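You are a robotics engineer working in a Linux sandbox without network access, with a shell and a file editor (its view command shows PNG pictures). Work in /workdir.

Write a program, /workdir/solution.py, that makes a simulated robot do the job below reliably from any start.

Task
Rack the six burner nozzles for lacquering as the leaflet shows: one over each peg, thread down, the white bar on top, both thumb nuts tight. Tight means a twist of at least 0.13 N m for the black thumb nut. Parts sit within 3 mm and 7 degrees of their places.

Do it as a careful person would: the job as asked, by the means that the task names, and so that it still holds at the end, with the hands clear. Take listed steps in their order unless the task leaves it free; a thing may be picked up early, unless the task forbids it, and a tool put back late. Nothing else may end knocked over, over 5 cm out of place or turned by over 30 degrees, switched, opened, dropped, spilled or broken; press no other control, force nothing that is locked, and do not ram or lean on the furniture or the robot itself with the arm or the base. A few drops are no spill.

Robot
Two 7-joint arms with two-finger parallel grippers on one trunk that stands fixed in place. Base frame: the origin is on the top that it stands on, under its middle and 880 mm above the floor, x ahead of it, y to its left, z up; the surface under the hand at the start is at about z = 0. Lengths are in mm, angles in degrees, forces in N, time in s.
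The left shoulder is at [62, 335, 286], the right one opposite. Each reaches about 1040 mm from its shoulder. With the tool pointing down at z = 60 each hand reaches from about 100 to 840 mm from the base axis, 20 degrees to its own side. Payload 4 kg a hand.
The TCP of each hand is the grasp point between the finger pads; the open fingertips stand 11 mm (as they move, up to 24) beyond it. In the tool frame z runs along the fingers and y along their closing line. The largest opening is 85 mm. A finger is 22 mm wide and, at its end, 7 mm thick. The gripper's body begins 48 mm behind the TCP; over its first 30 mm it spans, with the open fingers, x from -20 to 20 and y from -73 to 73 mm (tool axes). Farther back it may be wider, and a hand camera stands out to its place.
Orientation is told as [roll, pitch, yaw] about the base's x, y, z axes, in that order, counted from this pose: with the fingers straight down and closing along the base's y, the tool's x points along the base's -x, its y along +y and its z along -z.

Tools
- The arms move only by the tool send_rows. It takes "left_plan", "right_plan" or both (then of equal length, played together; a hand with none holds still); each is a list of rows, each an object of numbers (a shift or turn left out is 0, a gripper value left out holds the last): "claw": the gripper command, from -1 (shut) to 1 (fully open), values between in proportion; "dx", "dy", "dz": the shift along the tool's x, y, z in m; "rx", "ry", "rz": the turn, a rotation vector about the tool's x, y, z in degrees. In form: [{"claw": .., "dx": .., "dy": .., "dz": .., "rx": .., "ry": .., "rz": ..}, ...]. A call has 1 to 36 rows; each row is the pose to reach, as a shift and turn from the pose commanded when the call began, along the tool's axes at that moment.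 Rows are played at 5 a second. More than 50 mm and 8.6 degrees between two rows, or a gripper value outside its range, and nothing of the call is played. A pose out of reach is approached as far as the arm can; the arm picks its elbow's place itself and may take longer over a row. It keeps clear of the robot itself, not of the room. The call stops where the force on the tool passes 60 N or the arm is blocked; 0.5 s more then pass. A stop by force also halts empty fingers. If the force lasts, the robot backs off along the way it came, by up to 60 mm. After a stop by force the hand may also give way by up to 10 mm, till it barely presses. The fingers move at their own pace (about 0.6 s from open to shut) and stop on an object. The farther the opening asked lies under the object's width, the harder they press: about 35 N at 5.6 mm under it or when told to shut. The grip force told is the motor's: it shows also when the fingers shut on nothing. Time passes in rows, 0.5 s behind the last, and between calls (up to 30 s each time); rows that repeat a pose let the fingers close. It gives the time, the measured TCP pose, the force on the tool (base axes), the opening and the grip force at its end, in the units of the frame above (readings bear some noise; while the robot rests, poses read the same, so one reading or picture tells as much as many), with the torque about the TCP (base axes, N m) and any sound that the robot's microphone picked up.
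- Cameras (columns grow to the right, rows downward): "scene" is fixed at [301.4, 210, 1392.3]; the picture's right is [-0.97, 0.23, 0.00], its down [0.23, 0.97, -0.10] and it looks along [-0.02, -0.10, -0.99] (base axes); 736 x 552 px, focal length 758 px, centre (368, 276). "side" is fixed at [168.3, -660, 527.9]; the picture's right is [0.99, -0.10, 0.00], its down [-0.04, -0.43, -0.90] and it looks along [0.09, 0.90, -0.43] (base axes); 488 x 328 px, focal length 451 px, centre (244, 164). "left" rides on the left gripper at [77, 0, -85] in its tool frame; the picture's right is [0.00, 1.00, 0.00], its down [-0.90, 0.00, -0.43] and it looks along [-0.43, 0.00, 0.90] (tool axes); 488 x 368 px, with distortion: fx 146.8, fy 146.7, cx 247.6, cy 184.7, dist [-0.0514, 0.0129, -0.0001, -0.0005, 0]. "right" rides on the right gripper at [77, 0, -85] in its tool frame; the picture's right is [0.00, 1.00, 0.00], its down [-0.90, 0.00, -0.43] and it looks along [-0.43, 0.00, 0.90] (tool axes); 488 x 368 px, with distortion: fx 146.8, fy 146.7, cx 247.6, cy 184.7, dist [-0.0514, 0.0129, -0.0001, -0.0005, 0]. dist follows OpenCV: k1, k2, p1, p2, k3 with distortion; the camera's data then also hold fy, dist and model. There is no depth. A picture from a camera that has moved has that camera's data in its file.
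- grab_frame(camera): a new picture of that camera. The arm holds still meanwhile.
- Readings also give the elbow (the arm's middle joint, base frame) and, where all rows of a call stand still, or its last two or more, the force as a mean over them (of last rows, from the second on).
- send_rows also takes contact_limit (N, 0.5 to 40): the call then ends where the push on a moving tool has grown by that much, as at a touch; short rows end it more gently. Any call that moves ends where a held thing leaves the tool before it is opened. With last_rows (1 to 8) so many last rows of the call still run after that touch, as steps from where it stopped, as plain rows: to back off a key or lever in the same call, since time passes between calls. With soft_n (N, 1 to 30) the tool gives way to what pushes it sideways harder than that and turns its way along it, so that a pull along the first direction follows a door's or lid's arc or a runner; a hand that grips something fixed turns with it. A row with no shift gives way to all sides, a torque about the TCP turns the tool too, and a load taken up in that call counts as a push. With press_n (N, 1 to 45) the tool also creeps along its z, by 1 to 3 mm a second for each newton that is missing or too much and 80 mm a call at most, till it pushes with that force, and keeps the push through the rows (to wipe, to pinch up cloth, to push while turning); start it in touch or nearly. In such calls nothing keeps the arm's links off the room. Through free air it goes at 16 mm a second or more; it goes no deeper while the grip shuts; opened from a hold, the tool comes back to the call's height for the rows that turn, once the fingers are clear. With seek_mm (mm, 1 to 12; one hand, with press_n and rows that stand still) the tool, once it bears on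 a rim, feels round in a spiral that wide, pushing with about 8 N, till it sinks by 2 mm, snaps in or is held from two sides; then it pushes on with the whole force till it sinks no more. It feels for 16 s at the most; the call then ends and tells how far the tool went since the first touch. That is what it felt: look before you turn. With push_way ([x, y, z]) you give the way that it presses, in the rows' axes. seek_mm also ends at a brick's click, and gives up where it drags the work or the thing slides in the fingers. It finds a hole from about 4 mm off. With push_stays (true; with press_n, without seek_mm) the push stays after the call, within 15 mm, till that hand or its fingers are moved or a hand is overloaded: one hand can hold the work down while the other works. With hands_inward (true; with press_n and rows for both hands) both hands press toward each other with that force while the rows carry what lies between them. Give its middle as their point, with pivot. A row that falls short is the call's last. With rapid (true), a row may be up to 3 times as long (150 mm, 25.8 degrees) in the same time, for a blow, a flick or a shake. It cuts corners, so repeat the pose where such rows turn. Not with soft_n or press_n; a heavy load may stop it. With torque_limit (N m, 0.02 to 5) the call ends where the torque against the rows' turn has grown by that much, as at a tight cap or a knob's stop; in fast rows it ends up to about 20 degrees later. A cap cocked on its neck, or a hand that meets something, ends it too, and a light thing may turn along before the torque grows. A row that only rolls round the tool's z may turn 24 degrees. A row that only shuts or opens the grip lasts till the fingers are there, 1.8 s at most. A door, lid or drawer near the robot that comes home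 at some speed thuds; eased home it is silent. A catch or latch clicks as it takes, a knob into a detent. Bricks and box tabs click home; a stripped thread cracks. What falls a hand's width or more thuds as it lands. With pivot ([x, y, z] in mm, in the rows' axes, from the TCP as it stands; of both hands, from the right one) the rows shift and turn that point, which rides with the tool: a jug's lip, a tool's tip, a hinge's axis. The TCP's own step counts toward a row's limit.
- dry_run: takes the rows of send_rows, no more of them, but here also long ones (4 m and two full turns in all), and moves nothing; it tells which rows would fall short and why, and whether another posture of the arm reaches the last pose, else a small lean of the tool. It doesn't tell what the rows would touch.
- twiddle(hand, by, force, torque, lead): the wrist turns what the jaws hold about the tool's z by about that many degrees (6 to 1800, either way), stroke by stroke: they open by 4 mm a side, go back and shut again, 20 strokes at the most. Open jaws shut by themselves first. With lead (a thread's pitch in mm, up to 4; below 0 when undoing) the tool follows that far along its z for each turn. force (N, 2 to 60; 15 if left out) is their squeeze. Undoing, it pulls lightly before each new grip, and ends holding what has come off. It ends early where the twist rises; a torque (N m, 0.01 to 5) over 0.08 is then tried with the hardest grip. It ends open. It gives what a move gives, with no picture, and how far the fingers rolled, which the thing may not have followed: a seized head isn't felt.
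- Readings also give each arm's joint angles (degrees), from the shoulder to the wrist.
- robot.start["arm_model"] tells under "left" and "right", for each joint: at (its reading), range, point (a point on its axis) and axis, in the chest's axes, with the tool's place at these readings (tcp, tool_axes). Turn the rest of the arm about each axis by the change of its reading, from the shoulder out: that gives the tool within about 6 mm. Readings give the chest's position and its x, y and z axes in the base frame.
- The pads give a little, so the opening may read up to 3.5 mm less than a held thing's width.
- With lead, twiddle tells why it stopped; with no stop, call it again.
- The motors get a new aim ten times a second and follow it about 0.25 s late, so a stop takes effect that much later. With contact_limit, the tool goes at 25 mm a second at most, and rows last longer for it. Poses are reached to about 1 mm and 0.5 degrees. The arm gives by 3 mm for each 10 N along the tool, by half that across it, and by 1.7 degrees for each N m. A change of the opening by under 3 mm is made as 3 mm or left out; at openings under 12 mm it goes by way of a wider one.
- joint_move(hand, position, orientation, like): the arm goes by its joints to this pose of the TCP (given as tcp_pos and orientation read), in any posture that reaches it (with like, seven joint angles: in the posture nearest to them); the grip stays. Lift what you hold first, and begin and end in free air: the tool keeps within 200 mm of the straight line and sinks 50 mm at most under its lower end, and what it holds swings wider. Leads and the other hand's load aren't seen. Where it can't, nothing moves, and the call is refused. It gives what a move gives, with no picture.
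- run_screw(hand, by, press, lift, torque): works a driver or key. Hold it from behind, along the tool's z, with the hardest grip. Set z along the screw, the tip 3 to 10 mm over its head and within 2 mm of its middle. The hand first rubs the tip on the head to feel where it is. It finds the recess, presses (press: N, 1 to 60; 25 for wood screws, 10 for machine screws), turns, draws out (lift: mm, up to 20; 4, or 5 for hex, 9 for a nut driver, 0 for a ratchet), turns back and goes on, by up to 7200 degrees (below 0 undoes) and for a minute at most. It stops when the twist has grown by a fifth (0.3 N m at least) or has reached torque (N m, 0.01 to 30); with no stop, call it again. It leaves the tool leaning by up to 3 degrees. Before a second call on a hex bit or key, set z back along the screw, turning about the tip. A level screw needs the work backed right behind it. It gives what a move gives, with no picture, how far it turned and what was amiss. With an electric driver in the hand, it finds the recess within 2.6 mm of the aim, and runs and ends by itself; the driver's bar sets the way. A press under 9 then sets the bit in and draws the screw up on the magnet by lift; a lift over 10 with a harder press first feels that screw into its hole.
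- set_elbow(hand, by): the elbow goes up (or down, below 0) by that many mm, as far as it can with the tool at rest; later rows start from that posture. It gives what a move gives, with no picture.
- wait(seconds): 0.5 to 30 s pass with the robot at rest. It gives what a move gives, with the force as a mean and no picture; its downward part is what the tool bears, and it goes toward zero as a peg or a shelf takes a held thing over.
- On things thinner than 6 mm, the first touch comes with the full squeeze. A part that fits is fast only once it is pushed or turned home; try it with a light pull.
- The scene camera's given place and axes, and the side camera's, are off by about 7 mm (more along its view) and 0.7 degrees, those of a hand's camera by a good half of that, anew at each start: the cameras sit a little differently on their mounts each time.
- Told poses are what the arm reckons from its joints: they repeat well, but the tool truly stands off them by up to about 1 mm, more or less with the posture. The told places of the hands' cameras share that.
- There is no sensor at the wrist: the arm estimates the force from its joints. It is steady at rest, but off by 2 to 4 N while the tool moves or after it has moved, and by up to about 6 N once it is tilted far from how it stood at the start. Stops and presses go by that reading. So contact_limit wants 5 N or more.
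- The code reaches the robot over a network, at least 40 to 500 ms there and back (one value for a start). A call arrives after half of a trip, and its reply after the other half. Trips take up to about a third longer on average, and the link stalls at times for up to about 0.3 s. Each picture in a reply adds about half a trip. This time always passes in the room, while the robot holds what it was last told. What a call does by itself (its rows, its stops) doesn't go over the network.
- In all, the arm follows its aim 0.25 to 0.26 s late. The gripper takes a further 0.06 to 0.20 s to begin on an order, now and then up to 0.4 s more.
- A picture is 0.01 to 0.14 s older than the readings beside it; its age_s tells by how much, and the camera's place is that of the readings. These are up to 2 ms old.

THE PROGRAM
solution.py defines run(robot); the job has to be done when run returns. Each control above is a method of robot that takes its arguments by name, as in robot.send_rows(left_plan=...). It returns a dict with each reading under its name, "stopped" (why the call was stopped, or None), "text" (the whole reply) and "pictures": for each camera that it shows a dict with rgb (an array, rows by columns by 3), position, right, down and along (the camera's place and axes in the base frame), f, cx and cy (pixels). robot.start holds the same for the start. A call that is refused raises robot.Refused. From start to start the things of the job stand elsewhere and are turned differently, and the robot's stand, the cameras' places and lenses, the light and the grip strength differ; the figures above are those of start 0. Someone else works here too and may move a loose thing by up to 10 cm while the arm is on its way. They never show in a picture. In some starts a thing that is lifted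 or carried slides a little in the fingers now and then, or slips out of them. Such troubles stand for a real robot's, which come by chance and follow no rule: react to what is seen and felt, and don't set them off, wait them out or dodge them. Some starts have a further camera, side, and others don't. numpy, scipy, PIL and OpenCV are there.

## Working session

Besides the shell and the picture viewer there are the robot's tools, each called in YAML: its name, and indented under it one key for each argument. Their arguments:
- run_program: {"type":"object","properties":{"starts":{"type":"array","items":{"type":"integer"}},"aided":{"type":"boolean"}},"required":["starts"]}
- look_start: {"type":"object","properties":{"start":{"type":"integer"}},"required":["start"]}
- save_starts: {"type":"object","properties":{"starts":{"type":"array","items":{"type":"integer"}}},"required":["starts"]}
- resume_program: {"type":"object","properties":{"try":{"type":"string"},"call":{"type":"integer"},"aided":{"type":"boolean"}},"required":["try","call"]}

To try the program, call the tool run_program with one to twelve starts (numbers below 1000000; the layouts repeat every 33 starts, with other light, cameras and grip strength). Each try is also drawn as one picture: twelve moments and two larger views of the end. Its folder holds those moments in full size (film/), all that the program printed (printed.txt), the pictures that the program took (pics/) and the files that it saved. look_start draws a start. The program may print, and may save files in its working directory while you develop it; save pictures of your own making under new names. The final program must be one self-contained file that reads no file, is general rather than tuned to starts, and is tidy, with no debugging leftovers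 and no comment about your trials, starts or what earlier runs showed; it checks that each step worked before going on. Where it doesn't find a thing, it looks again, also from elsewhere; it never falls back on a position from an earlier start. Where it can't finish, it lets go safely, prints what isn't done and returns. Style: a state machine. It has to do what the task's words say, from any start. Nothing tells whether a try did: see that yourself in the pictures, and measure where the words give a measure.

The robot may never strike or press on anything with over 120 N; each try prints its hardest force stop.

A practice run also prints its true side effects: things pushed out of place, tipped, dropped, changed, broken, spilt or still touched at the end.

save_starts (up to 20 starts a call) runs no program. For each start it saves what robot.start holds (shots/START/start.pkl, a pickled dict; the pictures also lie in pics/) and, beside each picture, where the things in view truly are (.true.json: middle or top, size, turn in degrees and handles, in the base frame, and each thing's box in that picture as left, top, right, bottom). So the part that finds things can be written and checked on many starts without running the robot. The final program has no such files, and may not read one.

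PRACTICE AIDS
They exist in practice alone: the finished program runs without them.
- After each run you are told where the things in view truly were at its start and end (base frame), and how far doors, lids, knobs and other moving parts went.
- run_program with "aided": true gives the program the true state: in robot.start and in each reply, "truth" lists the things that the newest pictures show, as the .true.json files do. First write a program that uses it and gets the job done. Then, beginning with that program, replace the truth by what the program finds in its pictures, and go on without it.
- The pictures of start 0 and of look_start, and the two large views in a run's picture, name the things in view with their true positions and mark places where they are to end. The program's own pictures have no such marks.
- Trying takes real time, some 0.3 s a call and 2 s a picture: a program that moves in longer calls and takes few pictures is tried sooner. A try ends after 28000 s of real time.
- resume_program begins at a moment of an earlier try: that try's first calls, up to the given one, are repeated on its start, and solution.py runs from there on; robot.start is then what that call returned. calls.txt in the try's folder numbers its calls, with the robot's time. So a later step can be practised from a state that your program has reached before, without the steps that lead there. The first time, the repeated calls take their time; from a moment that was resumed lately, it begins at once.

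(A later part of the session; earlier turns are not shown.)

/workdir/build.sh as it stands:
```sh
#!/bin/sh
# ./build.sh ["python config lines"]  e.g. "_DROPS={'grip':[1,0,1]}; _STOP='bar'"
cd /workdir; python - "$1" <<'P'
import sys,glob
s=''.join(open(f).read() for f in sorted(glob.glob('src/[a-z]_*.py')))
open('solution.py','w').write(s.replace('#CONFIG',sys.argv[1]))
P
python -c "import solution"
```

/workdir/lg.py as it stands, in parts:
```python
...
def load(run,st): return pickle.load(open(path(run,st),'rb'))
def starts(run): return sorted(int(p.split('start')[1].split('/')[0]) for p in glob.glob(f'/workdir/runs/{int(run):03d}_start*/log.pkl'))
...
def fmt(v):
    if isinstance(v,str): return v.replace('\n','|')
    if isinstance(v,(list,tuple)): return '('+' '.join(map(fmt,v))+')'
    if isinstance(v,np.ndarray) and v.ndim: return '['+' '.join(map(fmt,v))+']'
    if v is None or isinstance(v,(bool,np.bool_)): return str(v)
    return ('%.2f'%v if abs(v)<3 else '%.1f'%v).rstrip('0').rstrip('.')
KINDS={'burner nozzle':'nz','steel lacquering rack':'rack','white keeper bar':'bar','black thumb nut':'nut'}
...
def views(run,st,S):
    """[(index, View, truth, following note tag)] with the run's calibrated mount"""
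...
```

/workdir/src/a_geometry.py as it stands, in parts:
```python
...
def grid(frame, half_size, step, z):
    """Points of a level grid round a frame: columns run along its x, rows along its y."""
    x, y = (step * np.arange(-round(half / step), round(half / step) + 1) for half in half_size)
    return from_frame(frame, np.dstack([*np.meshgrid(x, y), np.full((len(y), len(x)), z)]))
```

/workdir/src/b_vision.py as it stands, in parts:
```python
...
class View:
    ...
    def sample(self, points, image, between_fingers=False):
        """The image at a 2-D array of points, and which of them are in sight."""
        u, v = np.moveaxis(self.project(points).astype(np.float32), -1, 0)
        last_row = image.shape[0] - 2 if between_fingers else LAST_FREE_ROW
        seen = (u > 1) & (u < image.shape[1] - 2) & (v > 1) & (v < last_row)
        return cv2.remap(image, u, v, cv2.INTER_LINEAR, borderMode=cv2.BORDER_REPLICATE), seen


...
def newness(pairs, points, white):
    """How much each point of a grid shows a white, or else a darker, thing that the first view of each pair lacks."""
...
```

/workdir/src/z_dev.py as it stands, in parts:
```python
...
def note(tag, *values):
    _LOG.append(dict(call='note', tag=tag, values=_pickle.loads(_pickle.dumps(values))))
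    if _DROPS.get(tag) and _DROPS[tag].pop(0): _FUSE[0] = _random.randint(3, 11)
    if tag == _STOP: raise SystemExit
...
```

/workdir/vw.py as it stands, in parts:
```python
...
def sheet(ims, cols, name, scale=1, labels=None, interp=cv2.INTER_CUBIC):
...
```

```bash
cd /workdir && python lg.py 22 0,3,7,11 stray,clearing,low,set\ down,inspect,ends,setback | grep -v "stray grips" | cut -c1-130
```

```text
== 0
147 119s setback the held thing left the tool (injected)
210 171s setback the held thing left the tool (injected)
273 222s setback the held thing left the tool (injected)
322 256s stray nozzle 0.68 [236.5 143.6 8] 63.5
354 256s clearing [140.9 -40.1 -240] 4.9 3.3 [-250 -215]
362 279s low grip 11.7 [-0.55 -0.03 0.2 0.07 0.09 0.18]
364 280s setback the fingers missed a fallen nozzle
413 317s stray nozzle 0.63 [242.5 101.6 8] 15.9
430 317s clearing [100.2 27.7 -240] 4.2 3.3 [-275 -140]
438 338s low grip 1.2 [0.26 0.15 -0.1 0.02 -0.26 -0.18]
440 339s low width 15.2
447 351s set down [-0.16 -0.43 1.2 -0.3 -0.14 0.04] [-0.6 -3.8 1.2] 15.2
453 360s ends -0.6
454 360s inspect 0.83 0.19 [-1 0 541.8]
468 372s low grip 1.3 [-0.01 0.13 -0.3 -0.26 -0.09 -0.05]
470 374s low width 15.6
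477 388s set down [0.39 -0.17 1 -0.2 -0.17 -0.1] [-1.7 -2.7 2.6] 15.6
483 396s ends 0.18
484 396s inspect 0.8 0.12 [-2 2 361.8]
491 398s setback the clearing is out of reach
539 436s stray nozzle 0.63 [100 28.1 8] 121.8
566 436s clearing [186.9 -132.4 -240] 5.8 3.3 [-225 -315]
574 459s low grip 1 [-0.26 0.08 0.2 0.04 -0.08 -0.05]
576 460s low width 15.6
583 470s set down [-0.4 -0.24 1.1 -0.1 -0.09 -0.05] [0.5 -1.9 2.5] 15.6
589 479s ends 0.19
590 479s inspect 0.78 0.11 [-2 1 361.8]
597 481s setback the clearing is out of reach
645 519s stray nozzle 0.66 [185.5 -129.4 8] 121.8
647 519s clearing [100.2 27.7 -240] 4.1 4.1 [-275 -140]
655 535s low grip 1.2 [0.24 0.98 -0.4 0.04 0 0]
657 536s low width 15.6
664 547s set down [0.29 0.83 1 -0.2 0.09 0.05] [-0.4 -2.2 1.6] 15.6
670 555s ends 0.26
671 555s inspect 0.79 0.14 [1 -2 361.8]
678 557s setback the clearing is out of reach
726 595s stray nozzle 0.55 [251.5 47.6 8] 37.1
753 595s clearing [186.9 -132.4 -240] 6.3 3.3 [-225 -315]
761 618s low grip -1.2 [-0.05 0.22 -0.2 -0.06 -0.08 -0.06]
763 620s low width 33.5
770 632s set down [0.52 0.23 -0.7 -0.3 -0.14 0.04] [0.1 -2.7 1.3] 33.5
783 634s setback the clearing is out of reach
== 3
146 133s setback the held thing left the tool (injected)
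219 192s setback the held thing left the tool (injected)
282 250s setback the held thing left the tool (injected)
331 291s stray nozzle 0.71 [476.3 -31 8] 137.6
333 291s clearing [126.2 -136.5 -270] 3.6 3.6 [-275 -240]
341 309s low grip 1.3 [0.53 -0.02 -0.3 0.15 -0.01 0.14]
343 310s low width 15.5
360 312s setback the clearing is out of reach
413 371s stray nozzle 0.66 [444.8 -122.5 8] 121.8
415 371s clearing [126.2 -136.5 -270] 3.6 3.6 [-275 -240]
423 388s low grip 1.4 [-0.2 0.47 0.1 -0.06 -0.05 0.09]
425 390s low width 33.7
442 392s setback the clearing is out of reach
495 451s stray nozzle 0.61 [287.3 51.5 8] 5.3
497 451s clearing [126.2 -136.5 -270] 3.6 3.6 [-275 -240]
505 468s low grip 10.6 [0.19 -0.13 -0.1 0.01 -0.01 0.1]
507 469s setback the fingers missed a fallen nozzle
556 514s stray nozzle 0.52 [476.3 -31 8] 137.6
558 514s clearing [126.2 -136.5 -270] 3.6 3.6 [-275 -240]
566 533s low grip 1.4 [0.33 0.18 -0.2 0.15 -0.08 0.21]
568 534s low width 15.5
585 536s setback the clearing is out of reach
638 593s stray nozzle 0.51 [446.3 -122.5 8] 121.8
640 593s clearing [124.1 -111.6 -270] 3.5 3.5 [-275 -215]
648 611s low grip -0.5 [0.4 0.27 0.4 -0.16 0.28 -0.07]
650 612s low width 33.7
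657 625s set down [0.4 1.02 0.1 0.1 0.2 0.2] [0.5 -0.1 2.6] 33.7
663 632s ends 0.03
664 632s inspect 0.91 0.22 [2 0 360]
670 634s setback the clearing is out of reach
== 7
146 144s setback the held thing left the tool (injected)
209 207s setback the held thing left the tool (injected)
268 266s setback stopped in row 4 (right hand): the held thing left the tool; the commanded pose 
276 273s setback the held thing left the tool (injected)
388 387s stray nozzle 0.7 [304.6 43.4 8] 137.6
395 387s clearing [134.5 -35.1 -270] 3.4 3.4 [-275 -215]
403 407s low grip 0.9 [0.2 -0.31 -0.4 -0.15 0 0]
405 408s low width 15.7
412 421s set down [0.1 1.27 0.8 0.1 0 -0.1] [0.2 0.1 0.8] 15.7
418 431s ends -0.28
419 431s inspect 0.9 0.25 [-1 3 540]
433 446s low grip 1.2 [0.2 -0.03 -0.3 -0.1 -0.1 0.1]
435 448s low width 15.7
452 464s set down [-0.8 -0.73 0.8 -0.1 -0.1 0.1] [-0.2 -0.5 0.7] 15.7
458 469s ends -0.22
459 469s inspect 0.9 0.23 [-1 -1 540]
473 485s low grip 1 [0.2 -0.53 0 -0.2 -0.2 0.1]
475 486s low width 15.7
492 502s set down [-0.6 -0.33 0.9 -0.1 -0.1 0.2] [-1 -0.1 0.1] 15.7
498 508s ends -0.22
499 508s inspect 0.91 0.21 [-1 0 540]
513 523s low grip 1.3 [-0.1 -0.13 -0.3 -0.1 -0.2 0.2]
515 525s low width 15.7
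532 540s set down [-0.4 -0.03 1 -0.1 -0.2 0.2] [0.7 -0.3 0.9] 15.7
538 546s ends -0.28
539 546s inspect 0.9 0.23 [-1 1 540]
553 561s low grip 1.2 [0.1 0.07 -0.1 -0.1 -0.2 0.2]
555 563s low width 15.7
572 578s set down [0 0.37 1.1 -0.1 -0.2 0.2] [-0.4 -0.5 -0.1] 15.7
578 584s ends -0.26
579 584s inspect 0.91 0.21 [-1 0 540]
593 599s low grip 1.1 [-0.4 -0.43 -0.5 -0.1 -0.2 0.1]
595 601s low width 15.7
612 616s set down [0.6 0.27 0.8 -0.2 -0.2 0.1] [0.3 -1.5 0.7] 15.7
618 622s ends -0.28
619 622s inspect 0.9 0.2 [0 1 540]
633 637s low grip 1.1 [0.1 -0.23 -0.1 -0.1 -0.2 0.1]
635 639s low width 15.7
652 655s set down [0.1 -0.63 1.1 -0.2 -0.2 0.1] [1.1 -0.4 -0.4] 15.7
658 660s ends -0.33
659 660s inspect 0.91 0.22 [-1 0 540]
673 676s low grip 1 [0.1 0.37 0.1 -0.1 -0.1 0.1]
675 677s low width 15.7
692 693s set down [-0.4 0.17 1.2 -0.1 -0.1 0.1] [0 -0.8 -0.7] 15.7
698 698s ends -0.29
699 698s inspect 0.91 0.21 [-1 0 540]
713 714s low grip 0.9 [-0.3 0.67 0.1 -0.1 -0.1 0.1]
715 715s low width 15.7
732 731s set down [-0.2 0.17 1 -0.1 -0.1 0.1] [0.8 -1 1.5] 15.7
738 736s ends -0.21
739 736s inspect 0.91 0.23 [-1 -1 540]
753 752s low grip 1.3 [0 0.27 -0.1 -0.1 -0.1 0.1]
755 754s low width 15.7
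757 755s setback stopped in row 4 (right hand): the held thing left the tool; the commanded pose 
816 808s stray nozzle 0.72 [133.6 -9.1 8] 90
848 808s clearing [144.3 -109.4 -30] 20.5 4.5 [-275 -290]
856 840s low grip 1.3 [-0.9 -0.21 -0.5 -0.1 0 0]
858 841s low width 15.7
865 855s set down [0.22 0.33 1.1 0.1 -0.04 0.14] [0 -0.9 -0.5] 15.7
871 864s ends -0.21
872 864s inspect 0.63 0.22 [2 -4 358.2]
879 866s setback the clearing is out of reach
927 914s stray nozzle 0.71 [145.6 -112.6 8] 148.2
934 914s clearing [134.5 -35.1 -270] 4 2.84 [-275 -215]
942 935s low grip 1.3 [0.2 -0.01 -0.3 -0.24 -0.19 -0.12]
944 937s low width 15.7
948 940s setback stopped in row 1 (right hand): the held thing left the tool; the commanded pose 
997 988s stray nozzle 0.7 [217.6 -163.6 8] 137.6
1004 988s clearing [134.5 -35.1 -270] 3.4 2.78 [-275 -215]
1012 1008s low grip 1.4 [0.7 0.99 -0.3 0.15 0.06 0.22]
1014 1009s low width 15.7
1021 1021s set down [-0.7 -0.23 0.9 -0 0.1 -0.1] [1.5 -0.9 -0.4] 15.7
1027 1031s ends -0.34
1028 1031s inspect 0.9 0.25 [-1 1 540]
1037 1048s low grip 1.1 [-0.1 0.77 0.1 0.1 -0.1 -0]
1039 1050s low width 15.7
1046 1065s set down [0 0.57 1 0.1 0.1 0.1] [1.3 0 0.6] 15.7
1052 1071s ends 0.1
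1053 1071s inspect 0.91 0.29 [0 2 360]
1061 1086s low grip 0.05 [-0.3 0.26 -0.3 -0.1 -0.1 0.09]
1063 1087s low width 15.7
1068 1102s set down [-0.7 -0.08 0.39 -0.1 0.1 0.07] [0.1 0.3 0] 15.7
1074 1111s ends -0.4
1075 1111s inspect 0.54 2.11 [-2 -15 561.2]
1156 1189s stray nozzle 0.59 [339.1 76.4 8] 31.8
1163 1189s clearing [134.5 -35.1 -270] 3.4 2.78 [-275 -215]
1171 1209s low grip -1.1 [0 0.19 -0.4 -0.06 0 0]
1173 1210s low width 33.6
1175 1212s setback stopped in row 4 (right hand): the held thing left the tool; the commanded pose 
== 11
147 102s setback the held thing left the tool (injected)
220 147s setback the held thing left the tool (injected)
283 191s setback the held thing left the tool (injected)
332 221s stray nozzle 0.74 [281.9 125.1 8] 111.2
339 221s clearing [121 -23.7 -270] 3.1 2.88 [-275 -190]
347 237s low grip -1 [-0.29 0.13 -0.3 0.12 -0.09 -0.04]
349 239s low width 33.6
356 250s set down [-0.01 0.16 0.5 0.2 0.1 0.1] [0.5 -0.5 0.5] 33.6
362 256s ends -0.2
363 256s inspect 0.89 0.18 [0 0 545.3]
377 266s low grip 1.3 [-0.41 0.06 0.2 -0.09 -0.09 -0.11]
379 268s low width 15.6
386 280s set down [-0.11 0.26 1.5 0.2 -0.1 -0.1] [0.3 0 -0.3] 15.6
392 288s ends 0.04
393 288s inspect 0.9 0.21 [-3 0 360]
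399 290s setback the clearing is out of reach
465 322s stray nozzle 0.73 [118.4 -23.4 8] 90
507 322s clearing [110.1 100.9 -60] 9.7 3.9 [-275 -65]
515 342s low grip 1 [-0.29 0.23 -0.1 0 -0.2 -0.1]
517 342s low width 15.6
524 355s set down [0.39 0.54 1.3 0.2 0.21 0.24] [0.8 -0.6 -0.3] 15.6
530 363s ends -0.05
531 363s inspect 0.85 0.29 [1 2 361.8]
539 374s low grip 0.05 [0.1 0.41 0 0.08 -0.25 0.02]
541 375s low width 15.6
546 388s set down [-0.31 0.66 -0.31 0.04 0.16 0.13] [-0.1 -0.3 1.3] 15.6
552 396s ends 0.01
553 396s inspect 0.58 1.9 [-12 24 187.1]
627 434s stray nozzle 0.54 [257.9 -140.4 8] 174.7
649 434s clearing [85.2 98.7 -60] 4.9 2.59 [-300 -65]
657 449s low grip 8.5 [0.8 -0.06 0.5 -0.01 0.2 -0.02]
659 451s setback the fingers missed a fallen nozzle
716 477s stray nozzle 0.68 [200.9 -3.9 8] 21.2
728 477s clearing [116.6 26.1 -240] 9.6 6.3 [-275 -140]
736 493s low grip 1 [0.31 0.53 -0.1 0.02 0 0]
738 494s low width 12.4
745 505s set down [-0.05 -0.05 0.9 -0.1 -0.05 0.09] [-0.1 0 1.1] 12.4
751 513s ends 0.31
752 513s inspect 0.72 0.26 [2 0 361.8]
759 514s setback the clearing is out of reach
815 540s stray nozzle 0.65 [121.4 24.6 8] 127.1
817 540s clearing [145.9 -21.5 -240] 42.5 42.5 [-250 -190]
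825 554s low grip 1 [-0.29 0.13 -0.1 0.04 -0.02 -0.14]
827 555s low width 12.4
834 564s set down [0.19 0.08 0.9 0.3 -0.15 0.26] [0.3 0.2 1.7] 12.4
847 567s setback the clearing is out of reach
903 592s stray nozzle 0.63 [146.9 -20.4 8] 127.1
920 592s clearing [116.6 26.1 -240] 25.9 13.5 [-275 -140]
928 607s low grip 1.1 [0.38 -0.08 -0.2 -0.16 -0.16 -0.12]
930 608s low width 12.4
937 617s set down [0 -0.19 0.6 0.3 0.14 -0.04] [0.5 -0.6 1.1] 12.4
950 620s setback the clearing is out of reach
```

```bash
cd /workdir && cat > r5.py <<'E'
import lg,numpy as np,glob,re
for d in sorted(glob.glob('runs/0*_start*/log.pkl')):
    run,st=map(int,re.findall(r'(\d+)_start(\d+)',d)[0])
    if run<13 or run in(15,16,17,19,20): continue
    L=lg.load(run,st); out=[]; cur=None; t0=None
    for e in L:
        if 'right_tcp_pos' in e:
            tcp=np.array(e['right_tcp_pos']); w=e['right_gripper_width']; f=e['right_grasp_force']
            if e.get('stopped') and 'left the tool' in e['stopped']: out.append('OUT@%.1fs,z%d,w%d'%(e['clock']-t0,tcp[2],w0)); cur=None
            hold=f>5 and w>5
            if hold and t0 is None: t0=e['clock']; w0=w; cur=[]
            if hold and tcp[2]<50: t0=e['clock']
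            if not hold:
                if cur and len(cur)>1:
                    dd=cur[-1][0]-cur[0][0]; out.append('.' if abs(dd)<1.6 and cur[-1][1]<3 else '%d:%.0f/%d'%(w0,dd,cur[-1][1]))
                t0=None; cur=None
        if e['call']=='grab_frame' and cur is not None:
            T=[t for t in e.get('truth') or [] if lg.KINDS.get(t['name'])==('nz' if w0<18 else 'bar' if w0<21 else 'nut') and np.linalg.norm(np.array(t['centre'])-tcp)<45]
            if T:
                t=min(T,key=lambda t:np.linalg.norm((np.array(t['centre'])-tcp)[:2])); cur.append((t['centre'][2]-tcp[2],t['tilt']))
    print(run,st,' '.join(out))
E
python r5.py
```

```text
13 1 . . . . . .
13 2 . . . . . . . . OUT@1.5s,z86,w22 OUT@1.2s,z80,w22 OUT@0.8s,z79,w22 OUT@1.7s,z80,w22 . OUT@0.8s,z82,w22 OUT@0.7s,z80,w22
13 3 . . . . . . . . .
13 4 . . . . . . . . OUT@0.9s,z84,w22 . OUT@1.5s,z83,w22
13 5 . . . . . . . . . OUT@3.1s,z81,w21 OUT@3.3s,z82,w22
13 6 
14 10 . . . . . . . . .
14 11 . . . 15:-5/0 . . . .
14 12 
14 13 . . . . . . . . .
14 14 . . . . . . . .
14 15 . . . . . . . .
14 16 
14 19 . . . . . . . . .
14 20 . . . . . . . . .
14 6 . . . . . . . . .
14 7 . . . . 15:-4/1 . . .
14 8 . OUT@1.8s,z109,w16
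18 12 . . . . . . . . .
18 14 . . . . . . . . .
18 17 . . . . . . . . .
18 18 . . . . . . . . .
18 29 . OUT@1.8s,z125,w15 . . . .
18 9 . . . . . . . . .
21 12 . . . . . . . . .
21 16 . . . . . . . . .
21 21 15:-4/0 OUT@2.6s,z125,w15 . . . .
21 22 . . . . 15:-7/1 . . . .
21 24 . . . . . . . . .
21 26 . . . . . . . . .
21 28 . . OUT@1.4s,z125,w15 .
21 9 . . . . OUT@4.9s,z125,w16 .
22 0 . . .
22 11 . . . . 15:2/0
22 3 . . . .Traceback (most recent call last):
  File "/workdir/r5.py", line 9, in <module>
    if e.get('stopped') and 'left the tool' in e['stopped']: out.append('OUT@%.1fs,z%d,w%d'%(e['clock']-t0,tcp[2],w0)); cur=None
                                                                                             ~~~~~~~~~~^~~
TypeError: unsupported operand type(s) for -: 'float' and 'NoneType'
```

```bash
cd /workdir && cat > r6.py <<'E'
import lg,collections,re
C=collections.Counter()
for st in (0,3,7,11):
    L=lg.load(22,st)
    for e in L:
        if e['call']=='dry_run' and 'every row is in reach' not in e['text']: C[re.sub(r'[-\d.]+(, )?','#',e['text'])[:230].replace('\n','|')]+=1
for k,n in C.most_common(5): print(n,k)
L=lg.load(22,0)
for i in (486,487): print(len(L[i]['kw']['right_plan']),L[i]['text'][:900])
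print([lg.fmt(e['values']) for e in L if e.get('tag')=='stray grips'][0])
E
python r6.py; cat > r3.py <<'E'
import lg, solution as S, numpy as np, cv2, vw
ims=[];lab=[]
for st,idx in ((0,(453,483,589,670)),(3,(663,)),(7,(418,458,871,1027,1052,1074)),(11,(362,392,530,552))):
    V=lg.views(22,st,S); L=lg.load(22,st)
    for i in idx:
        v=[v for v in V if v.i==i-1][0]
        cl=[e['values'][0] for e in L[:i] if e.get('tag')=='clearing'][-1]; f=L[i+1]['values'][2]+cl
        im,_=v.sample(S.grid(f,(27,22),0.25,8),v.rgb.astype(np.float32)); ims.append(255*(im/255)**0.7); lab.append('%d %.2f'%(st,v.note[0]))
vw.sheet(ims,5,'a',1,lab)
E
python r3.py
```

```text
91 right hand would fall short: row ############ (row #: joint # at its end (# is at the shoulder); short by # mm and # degrees; no clear posture reaches the last pose from here; it does with the tool turned by [###] degrees about th
73 right hand would fall short: row ## (row #: the arm would meet the robot's body; short by # mm and # degrees; another posture of the arm reaches the last pose)
64 right hand would fall short: row ### (row #: the arm would meet the robot's body; short by # mm and # degrees; another posture of the arm reaches the last pose)
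43 right hand would fall short: row ## (row #: joint ## at its end (# is at the shoulder); short by # mm and # degrees; another posture of the arm reaches the last pose)
41 right hand would fall short: row # (row #: joint # at its end (# is at the shoulder); short by # mm and # degrees; no clear posture reaches the last pose from here; it does with the tool turned by [###] degrees about the base axes
12 right hand would fall short: row 3, 11, 12 (row 3: the arm would meet the robot's body; short by 12.0 mm and 0.0 degrees; no clear posture reaches the last pose from here; it does with the tool turned by [5.0, 12.0, -7.0] degrees about the base axes)
13 right hand would fall short: row 4, 12, 13 (row 4: the arm would meet the robot's body; short by 12.0 mm and 0.0 degrees; no clear posture reaches the last pose from here; it does with the tool turned by [5.0, 12.0, -7.0] degrees about the base axes)
(((300.9 -180 16) (429 -180 16) (585.9 -180 16) (610.1 -90 34)))
```

View /workdir/v/a.png

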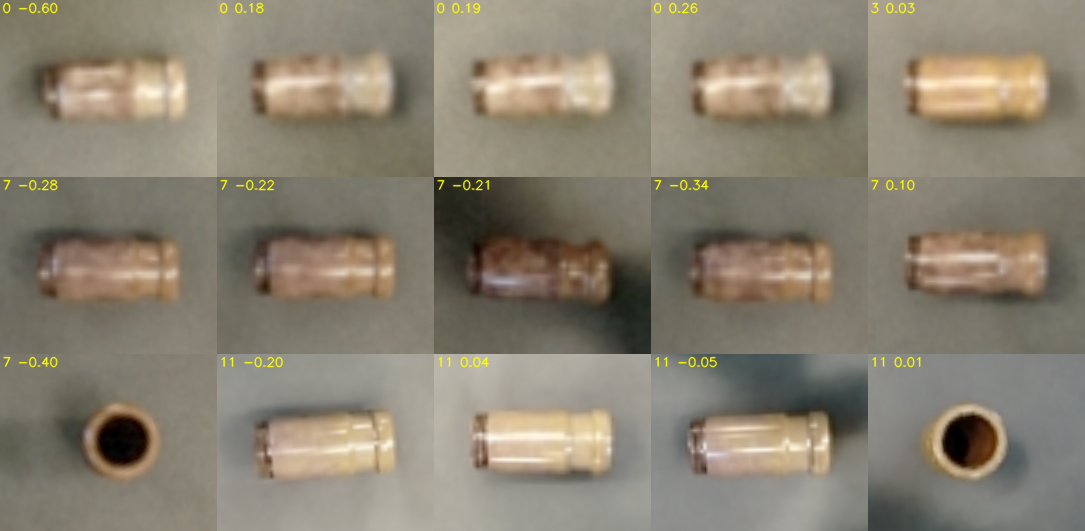

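```bash
cd /workdir
./build.sh "
def run(robot):
    job=Job(robot); job.park_other_arm(); h=job.hand
    h.go(pose((250,-20),125,-110))
    for y in (90,20,-50,-120,-190):
        row=[]
        for x in (100,140,180,230,320,420):
            s=''
            for D in range(-270,50,30):
                p=tumble_path(np.array([x,y,D],float)); up=pose((x,y),110,D)
                s+='#' if h.reaches(up,*p) else 'p' if h.reaches(up,*p[:2]) else '.'
            row.append(s)
        print(y,*row)
"
```

```text
(no output)
```

run_program:
  starts: [0]
  aided: true

```text
start 0: the program ran to its end; ended at 148 s after 491 calls; force stops 0; side effects: none; picture: runs/023_start0/film.png
truly, at the start (base frame, mm): steel lacquering rack middle [190.0, 147.0, 33.0], turned -85.0 degrees; burner nozzle middle [362.0, 137.0, 17.0], turned -60.0 degrees; burner nozzle middle [265.0, 98.0, 17.0], turned 28.0 degrees; burner nozzle middle [432.0, 119.0, 17.0], turned 54.0 degrees; burner nozzle middle [188.0, 29.0, 17.0], turned -164.0 degrees; burner nozzle middle [463.0, 72.0, 17.0], turned 91.0 degrees; burner nozzle middle [467.0, -59.0, 17.0], turned 122.0 degrees; white keeper bar middle [344.0, 200.0, 23.0], turned 12.0 degrees; black thumb nut middle [289.0, 242.0, 17.0], turned 102.0 degrees; black thumb nut middle [377.0, 262.0, 17.0], turned 102.0 degrees; cleaner lid middle [344.0, 444.0, 223.0], turned -81.0 degrees; ultrasonic cleaner middle [344.0, 444.0, 105.0], turned -81.0 degrees; ultrasonic cleaner plug middle [632.0, 531.0, 170.0], turned -81.0 degrees; air chamber middle [414.0, -20.0, 21.0], turned -26.0 degrees; air chamber middle [405.0, 16.0, 21.0], turned 11.0 degrees; domed cap middle [383.0, -92.0, 26.0], turned -81.0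 degrees
truly, at the end (base frame, mm): steel lacquering rack middle [190.0, 147.0, 33.0], turned -85.0 degrees; burner nozzle middle [362.0, 137.0, 17.0], turned -60.0 degrees; burner nozzle middle [265.0, 98.0, 17.0], turned 28.0 degrees; burner nozzle middle [432.0, 119.0, 17.0], turned 54.0 degrees; burner nozzle middle [188.0, 29.0, 17.0], turned -164.0 degrees; burner nozzle middle [463.0, 72.0, 17.0], turned 91.0 degrees; burner nozzle middle [467.0, -59.0, 17.0], turned 122.0 degrees; white keeper bar middle [344.0, 200.0, 23.0], turned 12.0 degrees; black thumb nut middle [289.0, 242.0, 17.0], turned 102.0 degrees; black thumb nut middle [377.0, 262.0, 17.0], turned 102.0 degrees; threaded pipe nipple middle [270.0, -17.0, 6.0], turned -71.0 degrees; threaded pipe nipple middle [266.0, -5.0, 6.0], turned -72.0 degrees; threaded pipe nipple middle [260.0, 7.0, 6.0], turned -71.0 degrees; threaded pipe nipple middle [225.0, -26.0, 6.0], turned -68.0 degrees; threaded pipe nipple middle [279.0, -27.0, 6.0], turned -72.0 degrees; threaded pipe nipple middle [231.0, -39.0, 6.0], turned -72.0 degrees
90 ..#....#### ..##...#### #.##...#### p.##...#### .####.####. .####p###..
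20 ........### .......#### #.#....#### #.#....#### ####..##### ##########.
-50 ........### #.......### ##.....#### ###....#### ###...##### ####.#####.
-120 #..#....### #p.#....### ##.....p### ##.....#### ###...##### ###p..#####
-190 ........... ........... ........... ##.....#### ##....##### ###..######
```

```bash
cd /workdir && ./build.sh "
_DROPS={'bar grip':[1],'nut grip':[1,1]}
def run(robot):
    job=Job(robot); job.park_other_arm(); h=job.hand; job.find_fixtures(); job.find_nozzles(); job.bar_on=True
    for a,b in ((job.pick_nut,job.place_nut),(job.pick_nut,job.place_nut),(job.pick_bar,job.place_bar)):
        try: a(); b()
        except Setback as e: job.regroup()
    job.bench.survey()
    T={}
    for e in _LOG[-40:]:
        for t in e.get('truth') or []:
            if t['name'] in ('black thumb nut','white keeper bar'): T[(t['name'][:5],)+tuple(np.round(t['centre']).astype(int).tolist())]=t
    for k,t in T.items():
        print(k,t['yaw'],t['tilt'],np.round(to_frame(job.bench.board,t['centre'][:2])))
        job.bench.look_at(t['centre'],105,-90); note('close',t)
"
```

```text
(no output)
```

run_program:
  starts: [1,2,4,5,6,10]
  aided: true

```text
start 1: the program ran to its end; ended at 118 s after 139 calls; force stops 0; side effects: none; picture: runs/024_start1/film.png
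truly, at the start (base frame, mm): steel lacquering rack middle [225.0, 141.0, 33.0], turned -77.0 degrees; burner nozzle middle [468.0, 48.0, 17.0], turned 103.0 degrees; burner nozzle middle [376.0, 104.0, 17.0], turned -87.0 degrees; burner nozzle middle [330.0, 16.0, 17.0], turned -78.0 degrees; burner nozzle middle [456.0, 85.0, 17.0], turned 130.0 degrees; burner nozzle middle [310.0, 82.0, 17.0], turned -143.0 degrees; burner nozzle middle [222.0, 8.0, 17.0], turned -157.0 degrees; white keeper bar middle [387.0, 173.0, 23.0], turned 17.0 degrees; black thumb nut middle [329.0, 211.0, 17.0], turned 107.0 degrees; black thumb nut middle [415.0, 237.0, 17.0], turned 107.0 degrees; cleaner lid middle [361.0, 418.0, 223.0], turned -80.0 degrees; ultrasonic cleaner plug middle [647.0, 511.0, 170.0], turned -80.0 degrees; air chamber middle [420.0, 31.0, 21.0], turned -152.0 degrees; ultrasonic cleaner middle [361.0, 418.0, 105.0], turned -80.0 degrees; air chamber middle [433.0, -9.0, 21.0], turned 12.0 degrees; air chamber middle [413.0, 68.0, 21.0], turned -72.0 degrees
truly, at the end (base frame, mm): steel lacquering rack middle [225.0, 141.0, 33.0], turned -77.0 degrees; burner nozzle middle [468.0, 48.0, 17.0], turned 103.0 degrees; burner nozzle middle [376.0, 104.0, 17.0], turned -87.0 degrees; burner nozzle middle [330.0, 16.0, 17.0], turned -78.0 degrees; burner nozzle middle [456.0, 85.0, 17.0], turned 130.0 degrees; burner nozzle middle [331.0, 69.0, 8.0], turned -118.0 degrees; burner nozzle middle [222.0, 8.0, 17.0], turned -157.0 degrees; white keeper bar middle [284.0, 155.0, 28.0], turned -7.0 degrees; black thumb nut middle [251.0, 31.0, 10.0], turned 103.0 degrees; black thumb nut middle [270.0, 130.0, 10.0], turned -12.0 degrees; threaded pipe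 nipple middle [277.0, -10.0, 6.0], turned -62.0 degrees; threaded pipe nipple middle [288.0, -22.0, 6.0], turned -70.0 degrees; threaded pipe nipple middle [294.0, -33.0, 6.0], turned -70.0 degrees; threaded pipe nipple middle [239.0, -34.0, 6.0], turned -66.0 degrees; threaded pipe nipple middle [246.0, -45.0, 6.0], turned -66.0 degrees; threaded pipe nipple middle [298.0, -45.0, 6.0], turned -70.0 degrees
truly, parts that move: cleaner timer turns from 0 (shut) to 270 (open) degrees: 0 at the start, 0 to 0 on the way, 0 at the end
('white', 284, 155, 28) -7.0 4 [-104.  -11.]
('black', 251, 31, 10) 103.0 55 [-173. -119.]
('black', 270, 130, 10) -12.0 55 [-125.  -30.]

start 2: the program ran to its end; ended at 124 s after 144 calls; force stops 0; side effects: none; picture: runs/024_start2/film.png
truly, at the start (base frame, mm): steel lacquering rack middle [231.0, 144.0, 33.0], turned -92.0 degrees; burner nozzle middle [438.0, 41.0, 17.0], turned -37.0 degrees; burner nozzle middle [168.0, 28.0, 17.0], turned -177.0 degrees; burner nozzle middle [171.0, 103.0, 17.0], turned -65.0 degrees; burner nozzle middle [300.0, 83.0, 17.0], turned 157.0 degrees; burner nozzle middle [446.0, -17.0, 17.0], turned -83.0 degrees; burner nozzle middle [319.0, -60.0, 17.0], turned -93.0 degrees; white keeper bar middle [376.0, 156.0, 23.0], turned -8.0 degrees; black thumb nut middle [339.0, 214.0, 17.0], turned 82.0 degrees; black thumb nut middle [428.0, 202.0, 17.0], turned 82.0 degrees; cleaner lid middle [415.0, 403.0, 223.0], turned -92.0 degrees; lid middle [402.0, 608.0, 164.0], turned -92.0 degrees; air chamber middle [390.0, 12.0, 21.0], turned -164.0 degrees; air chamber middle [394.0, -30.0, 21.0], turned 0.0 degrees; ultrasonic cleaner middle [415.0, 403.0,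 105.0], turned -92.0 degrees; air chamber middle [391.0, 50.0, 21.0], turned -84.0 degrees
truly, at the end (base frame, mm): steel lacquering rack middle [231.0, 144.0, 33.0], turned -92.0 degrees; burner nozzle middle [438.0, 41.0, 17.0], turned -37.0 degrees; burner nozzle middle [168.0, 28.0, 17.0], turned -177.0 degrees; burner nozzle middle [171.0, 103.0, 17.0], turned -65.0 degrees; burner nozzle middle [286.0, 71.0, 8.0], turned 129.0 degrees; burner nozzle middle [446.0, -17.0, 17.0], turned -83.0 degrees; burner nozzle middle [319.0, -60.0, 17.0], turned -93.0 degrees; white keeper bar middle [305.0, 144.0, 20.0], turned -20.0 degrees; black thumb nut middle [350.0, 93.0, 11.0], turned -166.0 degrees; black thumb nut middle [354.0, 70.0, 11.0], turned -128.0 degrees; air chamber middle [390.0, 12.0, 21.0], turned -164.0 degrees; air chamber middle [361.0, -10.0, 15.0], turned -173.0 degrees; air chamber middle [394.0, -30.0, 21.0], turned 0.0 degrees; domed cap middle [356.0, 31.0, 15.0], turned -173.0 degrees; air chamber middle [391.0, 50.0, 21.0], turned -84.0 degrees; air chamber middle [395.0, -67.0, 21.0], turned -37.0 degrees
truly, parts that move: cleaner timer turns from 0 (shut) to 270 (open) degrees: 0 at the start, 0 to 0 on the way, 0 at the end
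('white', 305, 144, 20) -20.0 148 [-69. -46.]
('black', 354, 94, 11) -165.0 90 [-14. -89.]
('black', 354, 69, 11) -128.0 90 [ -10. -114.]
('black', 350, 93, 11) -166.0 90 [-18. -90.]
('black', 354, 70, 11) -128.0 90 [ -11. -113.]

start 4: the program ran to its end; ended at 112 s after 133 calls; force stops 0; side effects: none; picture: runs/024_start4/film.png
truly, at the start (base frame, mm): steel lacquering rack middle [246.0, 36.0, 33.0], turned -89.0 degrees; burner nozzle middle [373.0, -18.0, 17.0], turned 22.0 degrees; burner nozzle middle [457.0, -38.0, 17.0], turned 152.0 degrees; burner nozzle middle [450.0, -72.0, 17.0], turned -87.0 degrees; burner nozzle middle [324.0, -129.0, 17.0], turned -96.0 degrees; burner nozzle middle [330.0, -168.0, 17.0], turned -100.0 degrees; burner nozzle middle [444.0, -120.0, 17.0], turned -105.0 degrees; white keeper bar middle [406.0, 37.0, 23.0], turned -10.0 degrees; black thumb nut middle [370.0, 97.0, 17.0], turned 80.0 degrees; black thumb nut middle [459.0, 81.0, 17.0], turned 80.0 degrees; cleaner lid middle [476.0, 279.0, 223.0], turned -100.0 degrees; 17 mm spanner middle [672.0, -164.0, 408.0], turned 157.0 degrees; 19 mm spanner middle [634.0, -390.0, 399.0], turned 158.0 degrees; nozzle rack leaflet middle [599.0, -125.0, 115.0], turned -102.0 degrees; ultrasonic cleaner middle [476.0, 279.0, 105.0], turned -100.0 degrees; air chamber middle [385.0, -226.0, 21.0], turned -133.0 degrees
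truly, at the end (base frame, mm): steel lacquering rack middle [246.0, 36.0, 33.0], turned -89.0 degrees; burner nozzle middle [343.0, -34.0, 8.0], turned 131.0 degrees; burner nozzle middle [457.0, -38.0, 17.0], turned 152.0 degrees; burner nozzle middle [450.0, -72.0, 17.0], turned -87.0 degrees; burner nozzle middle [324.0, -129.0, 17.0], turned -96.0 degrees; burner nozzle middle [330.0, -168.0, 17.0], turned -100.0 degrees; burner nozzle middle [444.0, -120.0, 17.0], turned -105.0 degrees; white keeper bar middle [315.0, 8.0, 20.0], turned -22.0 degrees; black thumb nut middle [275.0, -42.0, 22.0], turned -34.0 degrees; black thumb nut middle [457.0, 85.0, 17.0], turned 80.0 degrees; air chamber middle [405.0, -67.0, 21.0], turned -92.0 degrees; nozzle rack parts board middle [410.0, 62.0, 10.0], turned -10.0 degrees; air chamber middle [400.0, -105.0, 21.0], turned -172.0 degrees; domed cap middle [368.0, -82.0, 15.0], turned 180.0 degrees; air chamber middle [398.0, -147.0, 21.0], turned -8.0 degrees; air chamber middle [368.0, -123.0, 15.0], turned 180.0 degrees
truly, parts that move: cleaner timer turns from 0 (shut) to 270 (open) degrees: 0 at the start, 0 to 0 on the way, 0 at the end
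('white', 315, 8, 20) -22.0 169 [-85. -69.]
('black', 275, -42, 22) -34.0 90 [-116. -125.]
('black', 457, 85, 17) 80.0 0 [41. 31.]

start 5: the program ran to its end; ended at 130 s after 133 calls; force stops 0; side effects: none; picture: runs/024_start5/film.png
truly, at the start (base frame, mm): steel lacquering rack middle [219.0, 168.0, 33.0], turned -88.0 degrees; burner nozzle middle [159.0, 139.0, 17.0], turned -123.0 degrees; burner nozzle middle [159.0, 86.0, 17.0], turned -147.0 degrees; burner nozzle middle [401.0, 133.0, 17.0], turned -93.0 degrees; burner nozzle middle [295.0, 57.0, 17.0], turned 14.0 degrees; burner nozzle middle [302.0, 107.0, 17.0], turned 31.0 degrees; burner nozzle middle [158.0, 177.0, 17.0], turned -104.0 degrees; white keeper bar middle [370.0, 202.0, 23.0], turned 2.0 degrees; black thumb nut middle [324.0, 254.0, 17.0], turned 92.0 degrees; black thumb nut middle [414.0, 256.0, 17.0], turned 92.0 degrees; lid middle [361.0, 642.0, 164.0], turned -88.0 degrees; cleaner lid middle [386.0, 437.0, 223.0], turned -88.0 degrees; air chamber middle [392.0, 4.0, 21.0], turned 4.0 degrees; air chamber middle [386.0, 46.0, 21.0], turned -160.0 degrees; air chamber middle [395.0, -32.0, 21.0], turned -33.0 degrees; air chamber middle [384.0, 84.0, 21.0], turned -80.0 degrees
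truly, at the end (base frame, mm): steel lacquering rack middle [219.0, 168.0, 33.0], turned -88.0 degrees; burner nozzle middle [159.0, 139.0, 17.0], turned -123.0 degrees; burner nozzle middle [159.0, 86.0, 17.0], turned -147.0 degrees; burner nozzle middle [401.0, 133.0, 17.0], turned -93.0 degrees; burner nozzle middle [295.0, 57.0, 17.0], turned 14.0 degrees; burner nozzle middle [302.0, 107.0, 17.0], turned 31.0 degrees; burner nozzle middle [158.0, 177.0, 17.0], turned -104.0 degrees; white keeper bar middle [373.0, 152.0, 4.0], turned 4.0 degrees; black thumb nut middle [210.0, 4.0, 20.0], turned -105.0 degrees; black thumb nut middle [414.0, 256.0, 17.0], turned 92.0 degrees; nozzle rack parts board middle [369.0, 227.0, 10.0], turned 2.0 degrees; air chamber middle [384.0, 84.0, 21.0], turned -80.0 degrees; air chamber middle [386.0, 46.0, 21.0], turned -160.0 degrees; domed cap middle [350.0, 63.0, 15.0], turned -169.0 degrees; air chamber middle [358.0, 22.0, 15.0], turned -169.0 degrees; air chamber middle [392.0, 4.0, 21.0], turned 4.0 degrees
truly, parts that move: cleaner timer turns from 0 (shut) to 270 (open) degrees: 0 at the start, 0 to 0 on the way, 0 at the end
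('white', 373, 152, 4) 4.0 0 [  0. -74.]
('black', 210, 4, 20) -105.0 169 [-169. -214.]
('black', 414, 256, 17) 92.0 0 [46. 29.]

start 6: the program ran to its end; ended at 165 s after 127 calls; force stops 0; side effects: none; picture: runs/024_start6/film.png
truly, at the start (base frame, mm): steel lacquering rack middle [206.0, 79.0, 33.0], turned -90.0 degrees; burner nozzle middle [110.0, 59.0, 17.0], turned 12.0 degrees; burner nozzle middle [277.0, 45.0, 17.0], turned -35.0 degrees; burner nozzle middle [430.0, -164.0, 17.0], turned 17.0 degrees; burner nozzle middle [447.0, -80.0, 17.0], turned -179.0 degrees; burner nozzle middle [338.0, 37.0, 17.0], turned 74.0 degrees; burner nozzle middle [284.0, -40.0, 17.0], turned 0.0 degrees; white keeper bar middle [362.0, 102.0, 23.0], turned -1.0 degrees; black thumb nut middle [318.0, 156.0, 17.0], turned 89.0 degrees; black thumb nut middle [408.0, 155.0, 17.0], turned 89.0 degrees; cleaner lid middle [388.0, 337.0, 223.0], turned -91.0 degrees; 17 mm spanner middle [649.0, -71.0, 408.0], turned 166.0 degrees; ultrasonic cleaner middle [388.0, 337.0, 105.0], turned -91.0 degrees; nozzle rack leaflet middle [564.0, -70.0, 115.0], turned -89.0 degrees; ultrasonic cleaner plug middle [686.0, 374.0, 170.0], turned -91.0 degrees; 19 mm spanner middle [647.0, -299.0, 399.0], turned 167.0 degrees
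truly, at the end (base frame, mm): steel lacquering rack middle [206.0, 79.0, 33.0], turned -90.0 degrees; burner nozzle middle [110.0, 59.0, 17.0], turned 12.0 degrees; burner nozzle middle [277.0, 45.0, 17.0], turned -35.0 degrees; burner nozzle middle [430.0, -164.0, 17.0], turned 17.0 degrees; burner nozzle middle [447.0, -80.0, 17.0], turned -179.0 degrees; burner nozzle middle [338.0, 37.0, 17.0], turned 75.0 degrees; burner nozzle middle [273.0, -55.0, 8.0], turned -36.0 degrees; white keeper bar middle [352.0, 103.0, 13.0], turned -42.0 degrees; black thumb nut middle [290.0, 198.0, 11.0], turned 59.0 degrees; black thumb nut middle [312.0, -52.0, 11.0], turned 148.0 degrees; air chamber middle [378.0, -133.0, 21.0], turned -36.0 degrees; domed cap middle [336.0, -198.0, 26.0], turned -91.0 degrees; air chamber middle [343.0, -77.0, 15.0], turned -172.0 degrees; air chamber middle [376.0, -96.0, 21.0], turned 1.0 degrees; knurled ring nut middle [298.0, -169.0, 4.0], turned -91.0 degrees; air chamber middle [376.0, -176.0, 21.0], turned -124.0 degrees
truly, parts that move: cleaner timer turns from 0 (shut) to 270 (open) degrees: 0 at the start, 0 to 0 on the way, 0 at the end
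('white', 352, 103, 13) -42.0 0 [-11. -24.]
('black', 290, 198, 11) 59.0 90 [-73.  71.]
('black', 312, -52, 11) 148.0 90 [ -51. -179.]

start 10: the program ran to its end; ended at 118 s after 127 calls; force stops 0; side effects: none; picture: runs/024_start10/film.png
truly, at the start (base frame, mm): steel lacquering rack middle [266.0, 86.0, 33.0], turned -95.0 degrees; burner nozzle middle [329.0, -61.0, 17.0], turned 67.0 degrees; burner nozzle middle [390.0, 29.0, 17.0], turned 11.0 degrees; burner nozzle middle [203.0, 72.0, 17.0], turned -58.0 degrees; burner nozzle middle [479.0, 9.0, 17.0], turned -87.0 degrees; burner nozzle middle [213.0, -24.0, 17.0], turned 5.0 degrees; burner nozzle middle [347.0, -122.0, 17.0], turned -115.0 degrees; white keeper bar middle [420.0, 103.0, 23.0], turned -5.0 degrees; black thumb nut middle [380.0, 160.0, 17.0], turned 85.0 degrees; black thumb nut middle [469.0, 152.0, 17.0], turned 85.0 degrees; cleaner lid middle [463.0, 335.0, 223.0], turned -95.0 degrees; air chamber middle [418.0, -132.0, 21.0], turned -40.0 degrees; air chamber middle [414.0, -175.0, 21.0], turned -128.0 degrees; air chamber middle [419.0, -96.0, 21.0], turned -3.0 degrees; domed cap middle [371.0, -194.0, 26.0], turned -95.0 degrees; air chamber middle [418.0, -53.0, 21.0], turned -167.0 degrees
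truly, at the end (base frame, mm): steel lacquering rack middle [266.0, 86.0, 33.0], turned -95.0 degrees; burner nozzle middle [329.0, -61.0, 17.0], turned 67.0 degrees; burner nozzle middle [390.0, 29.0, 17.0], turned 11.0 degrees; burner nozzle middle [203.0, 72.0, 17.0], turned -58.0 degrees; burner nozzle middle [479.0, 9.0, 17.0], turned -87.0 degrees; burner nozzle middle [213.0, -24.0, 17.0], turned 5.0 degrees; burner nozzle middle [347.0, -122.0, 17.0], turned -115.0 degrees; white keeper bar middle [419.0, 103.0, 23.0], turned -4.0 degrees; black thumb nut middle [357.0, 352.0, 8.0], turned -104.0 degrees; black thumb nut middle [471.0, 150.0, 17.0], turned 84.0 degrees; nozzle rack parts board middle [422.0, 128.0, 10.0], turned -5.0 degrees; air chamber middle [420.0, -15.0, 21.0], turned -87.0 degrees; air chamber middle [418.0, -53.0, 21.0], turned -167.0 degrees; domed cap middle [384.0, -33.0, 15.0], turned -176.0 degrees; air chamber middle [419.0, -96.0, 21.0], turned -3.0 degrees; air chamber middle [388.0, -74.0, 15.0], turned -176.0 degrees
truly, parts that move: cleaner timer turns from 0 (shut) to 270 (open) degrees: 0 at the start, 0 to 0 on the way, 0 at the end
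('white', 419, 103, 23) -4.0 0 [ -1. -25.]
('black', 357, 352, 8) -104.0 180 [-84. 218.]
('black', 471, 150, 17) 84.0 0 [47. 26.]
```

```bash
cd /workdir && cat > r7.py <<'E'
import lg, solution as S, numpy as np, cv2, vw
ims=[];lab=[];B=[]
for st in lg.starts(24):
    V=lg.views(24,st,S); L=lg.load(24,st)
    k=[i for i,v in enumerate(V) if v.tag=='agreement'][0]; j=[i for i,v in enumerate(V) if v.tag=='pairs'][0]
    R=V[k-8:k+3]; N=V[j-10:j+1]
    for v in V:
        if v.tag!='close': continue
        t=v.note[0]; P=S.grid([*t['centre'][:2],0],(24,24),0.3,t['centre'][2])
        if 'nut' in t['name']:
            if t['tilt']==0 and st!=4: continue
            im,_=v.sample(P,v.rgb.astype(np.float32)); m,_=v.sample(P,v.not_mat)
            n=cv2.resize(S.newness(zip(R,N),S.grid([*t['centre'][:2],0],(90,90),1.5,10),False)[44:77,44:77],m.shape)
            ims.append(np.vstack([255*(im/255)**0.7,np.dstack([255*m,255*n,255*n])])); lab.append('%d t%d'%(st,t['tilt']))
        else: B.append(v.rgb[:230,70:420])
vw.sheet(ims,5,'a',1,lab); vw.sheet(B,3,'b',1)
E
./build.sh; python r7.py
```

```text
(no output)
```

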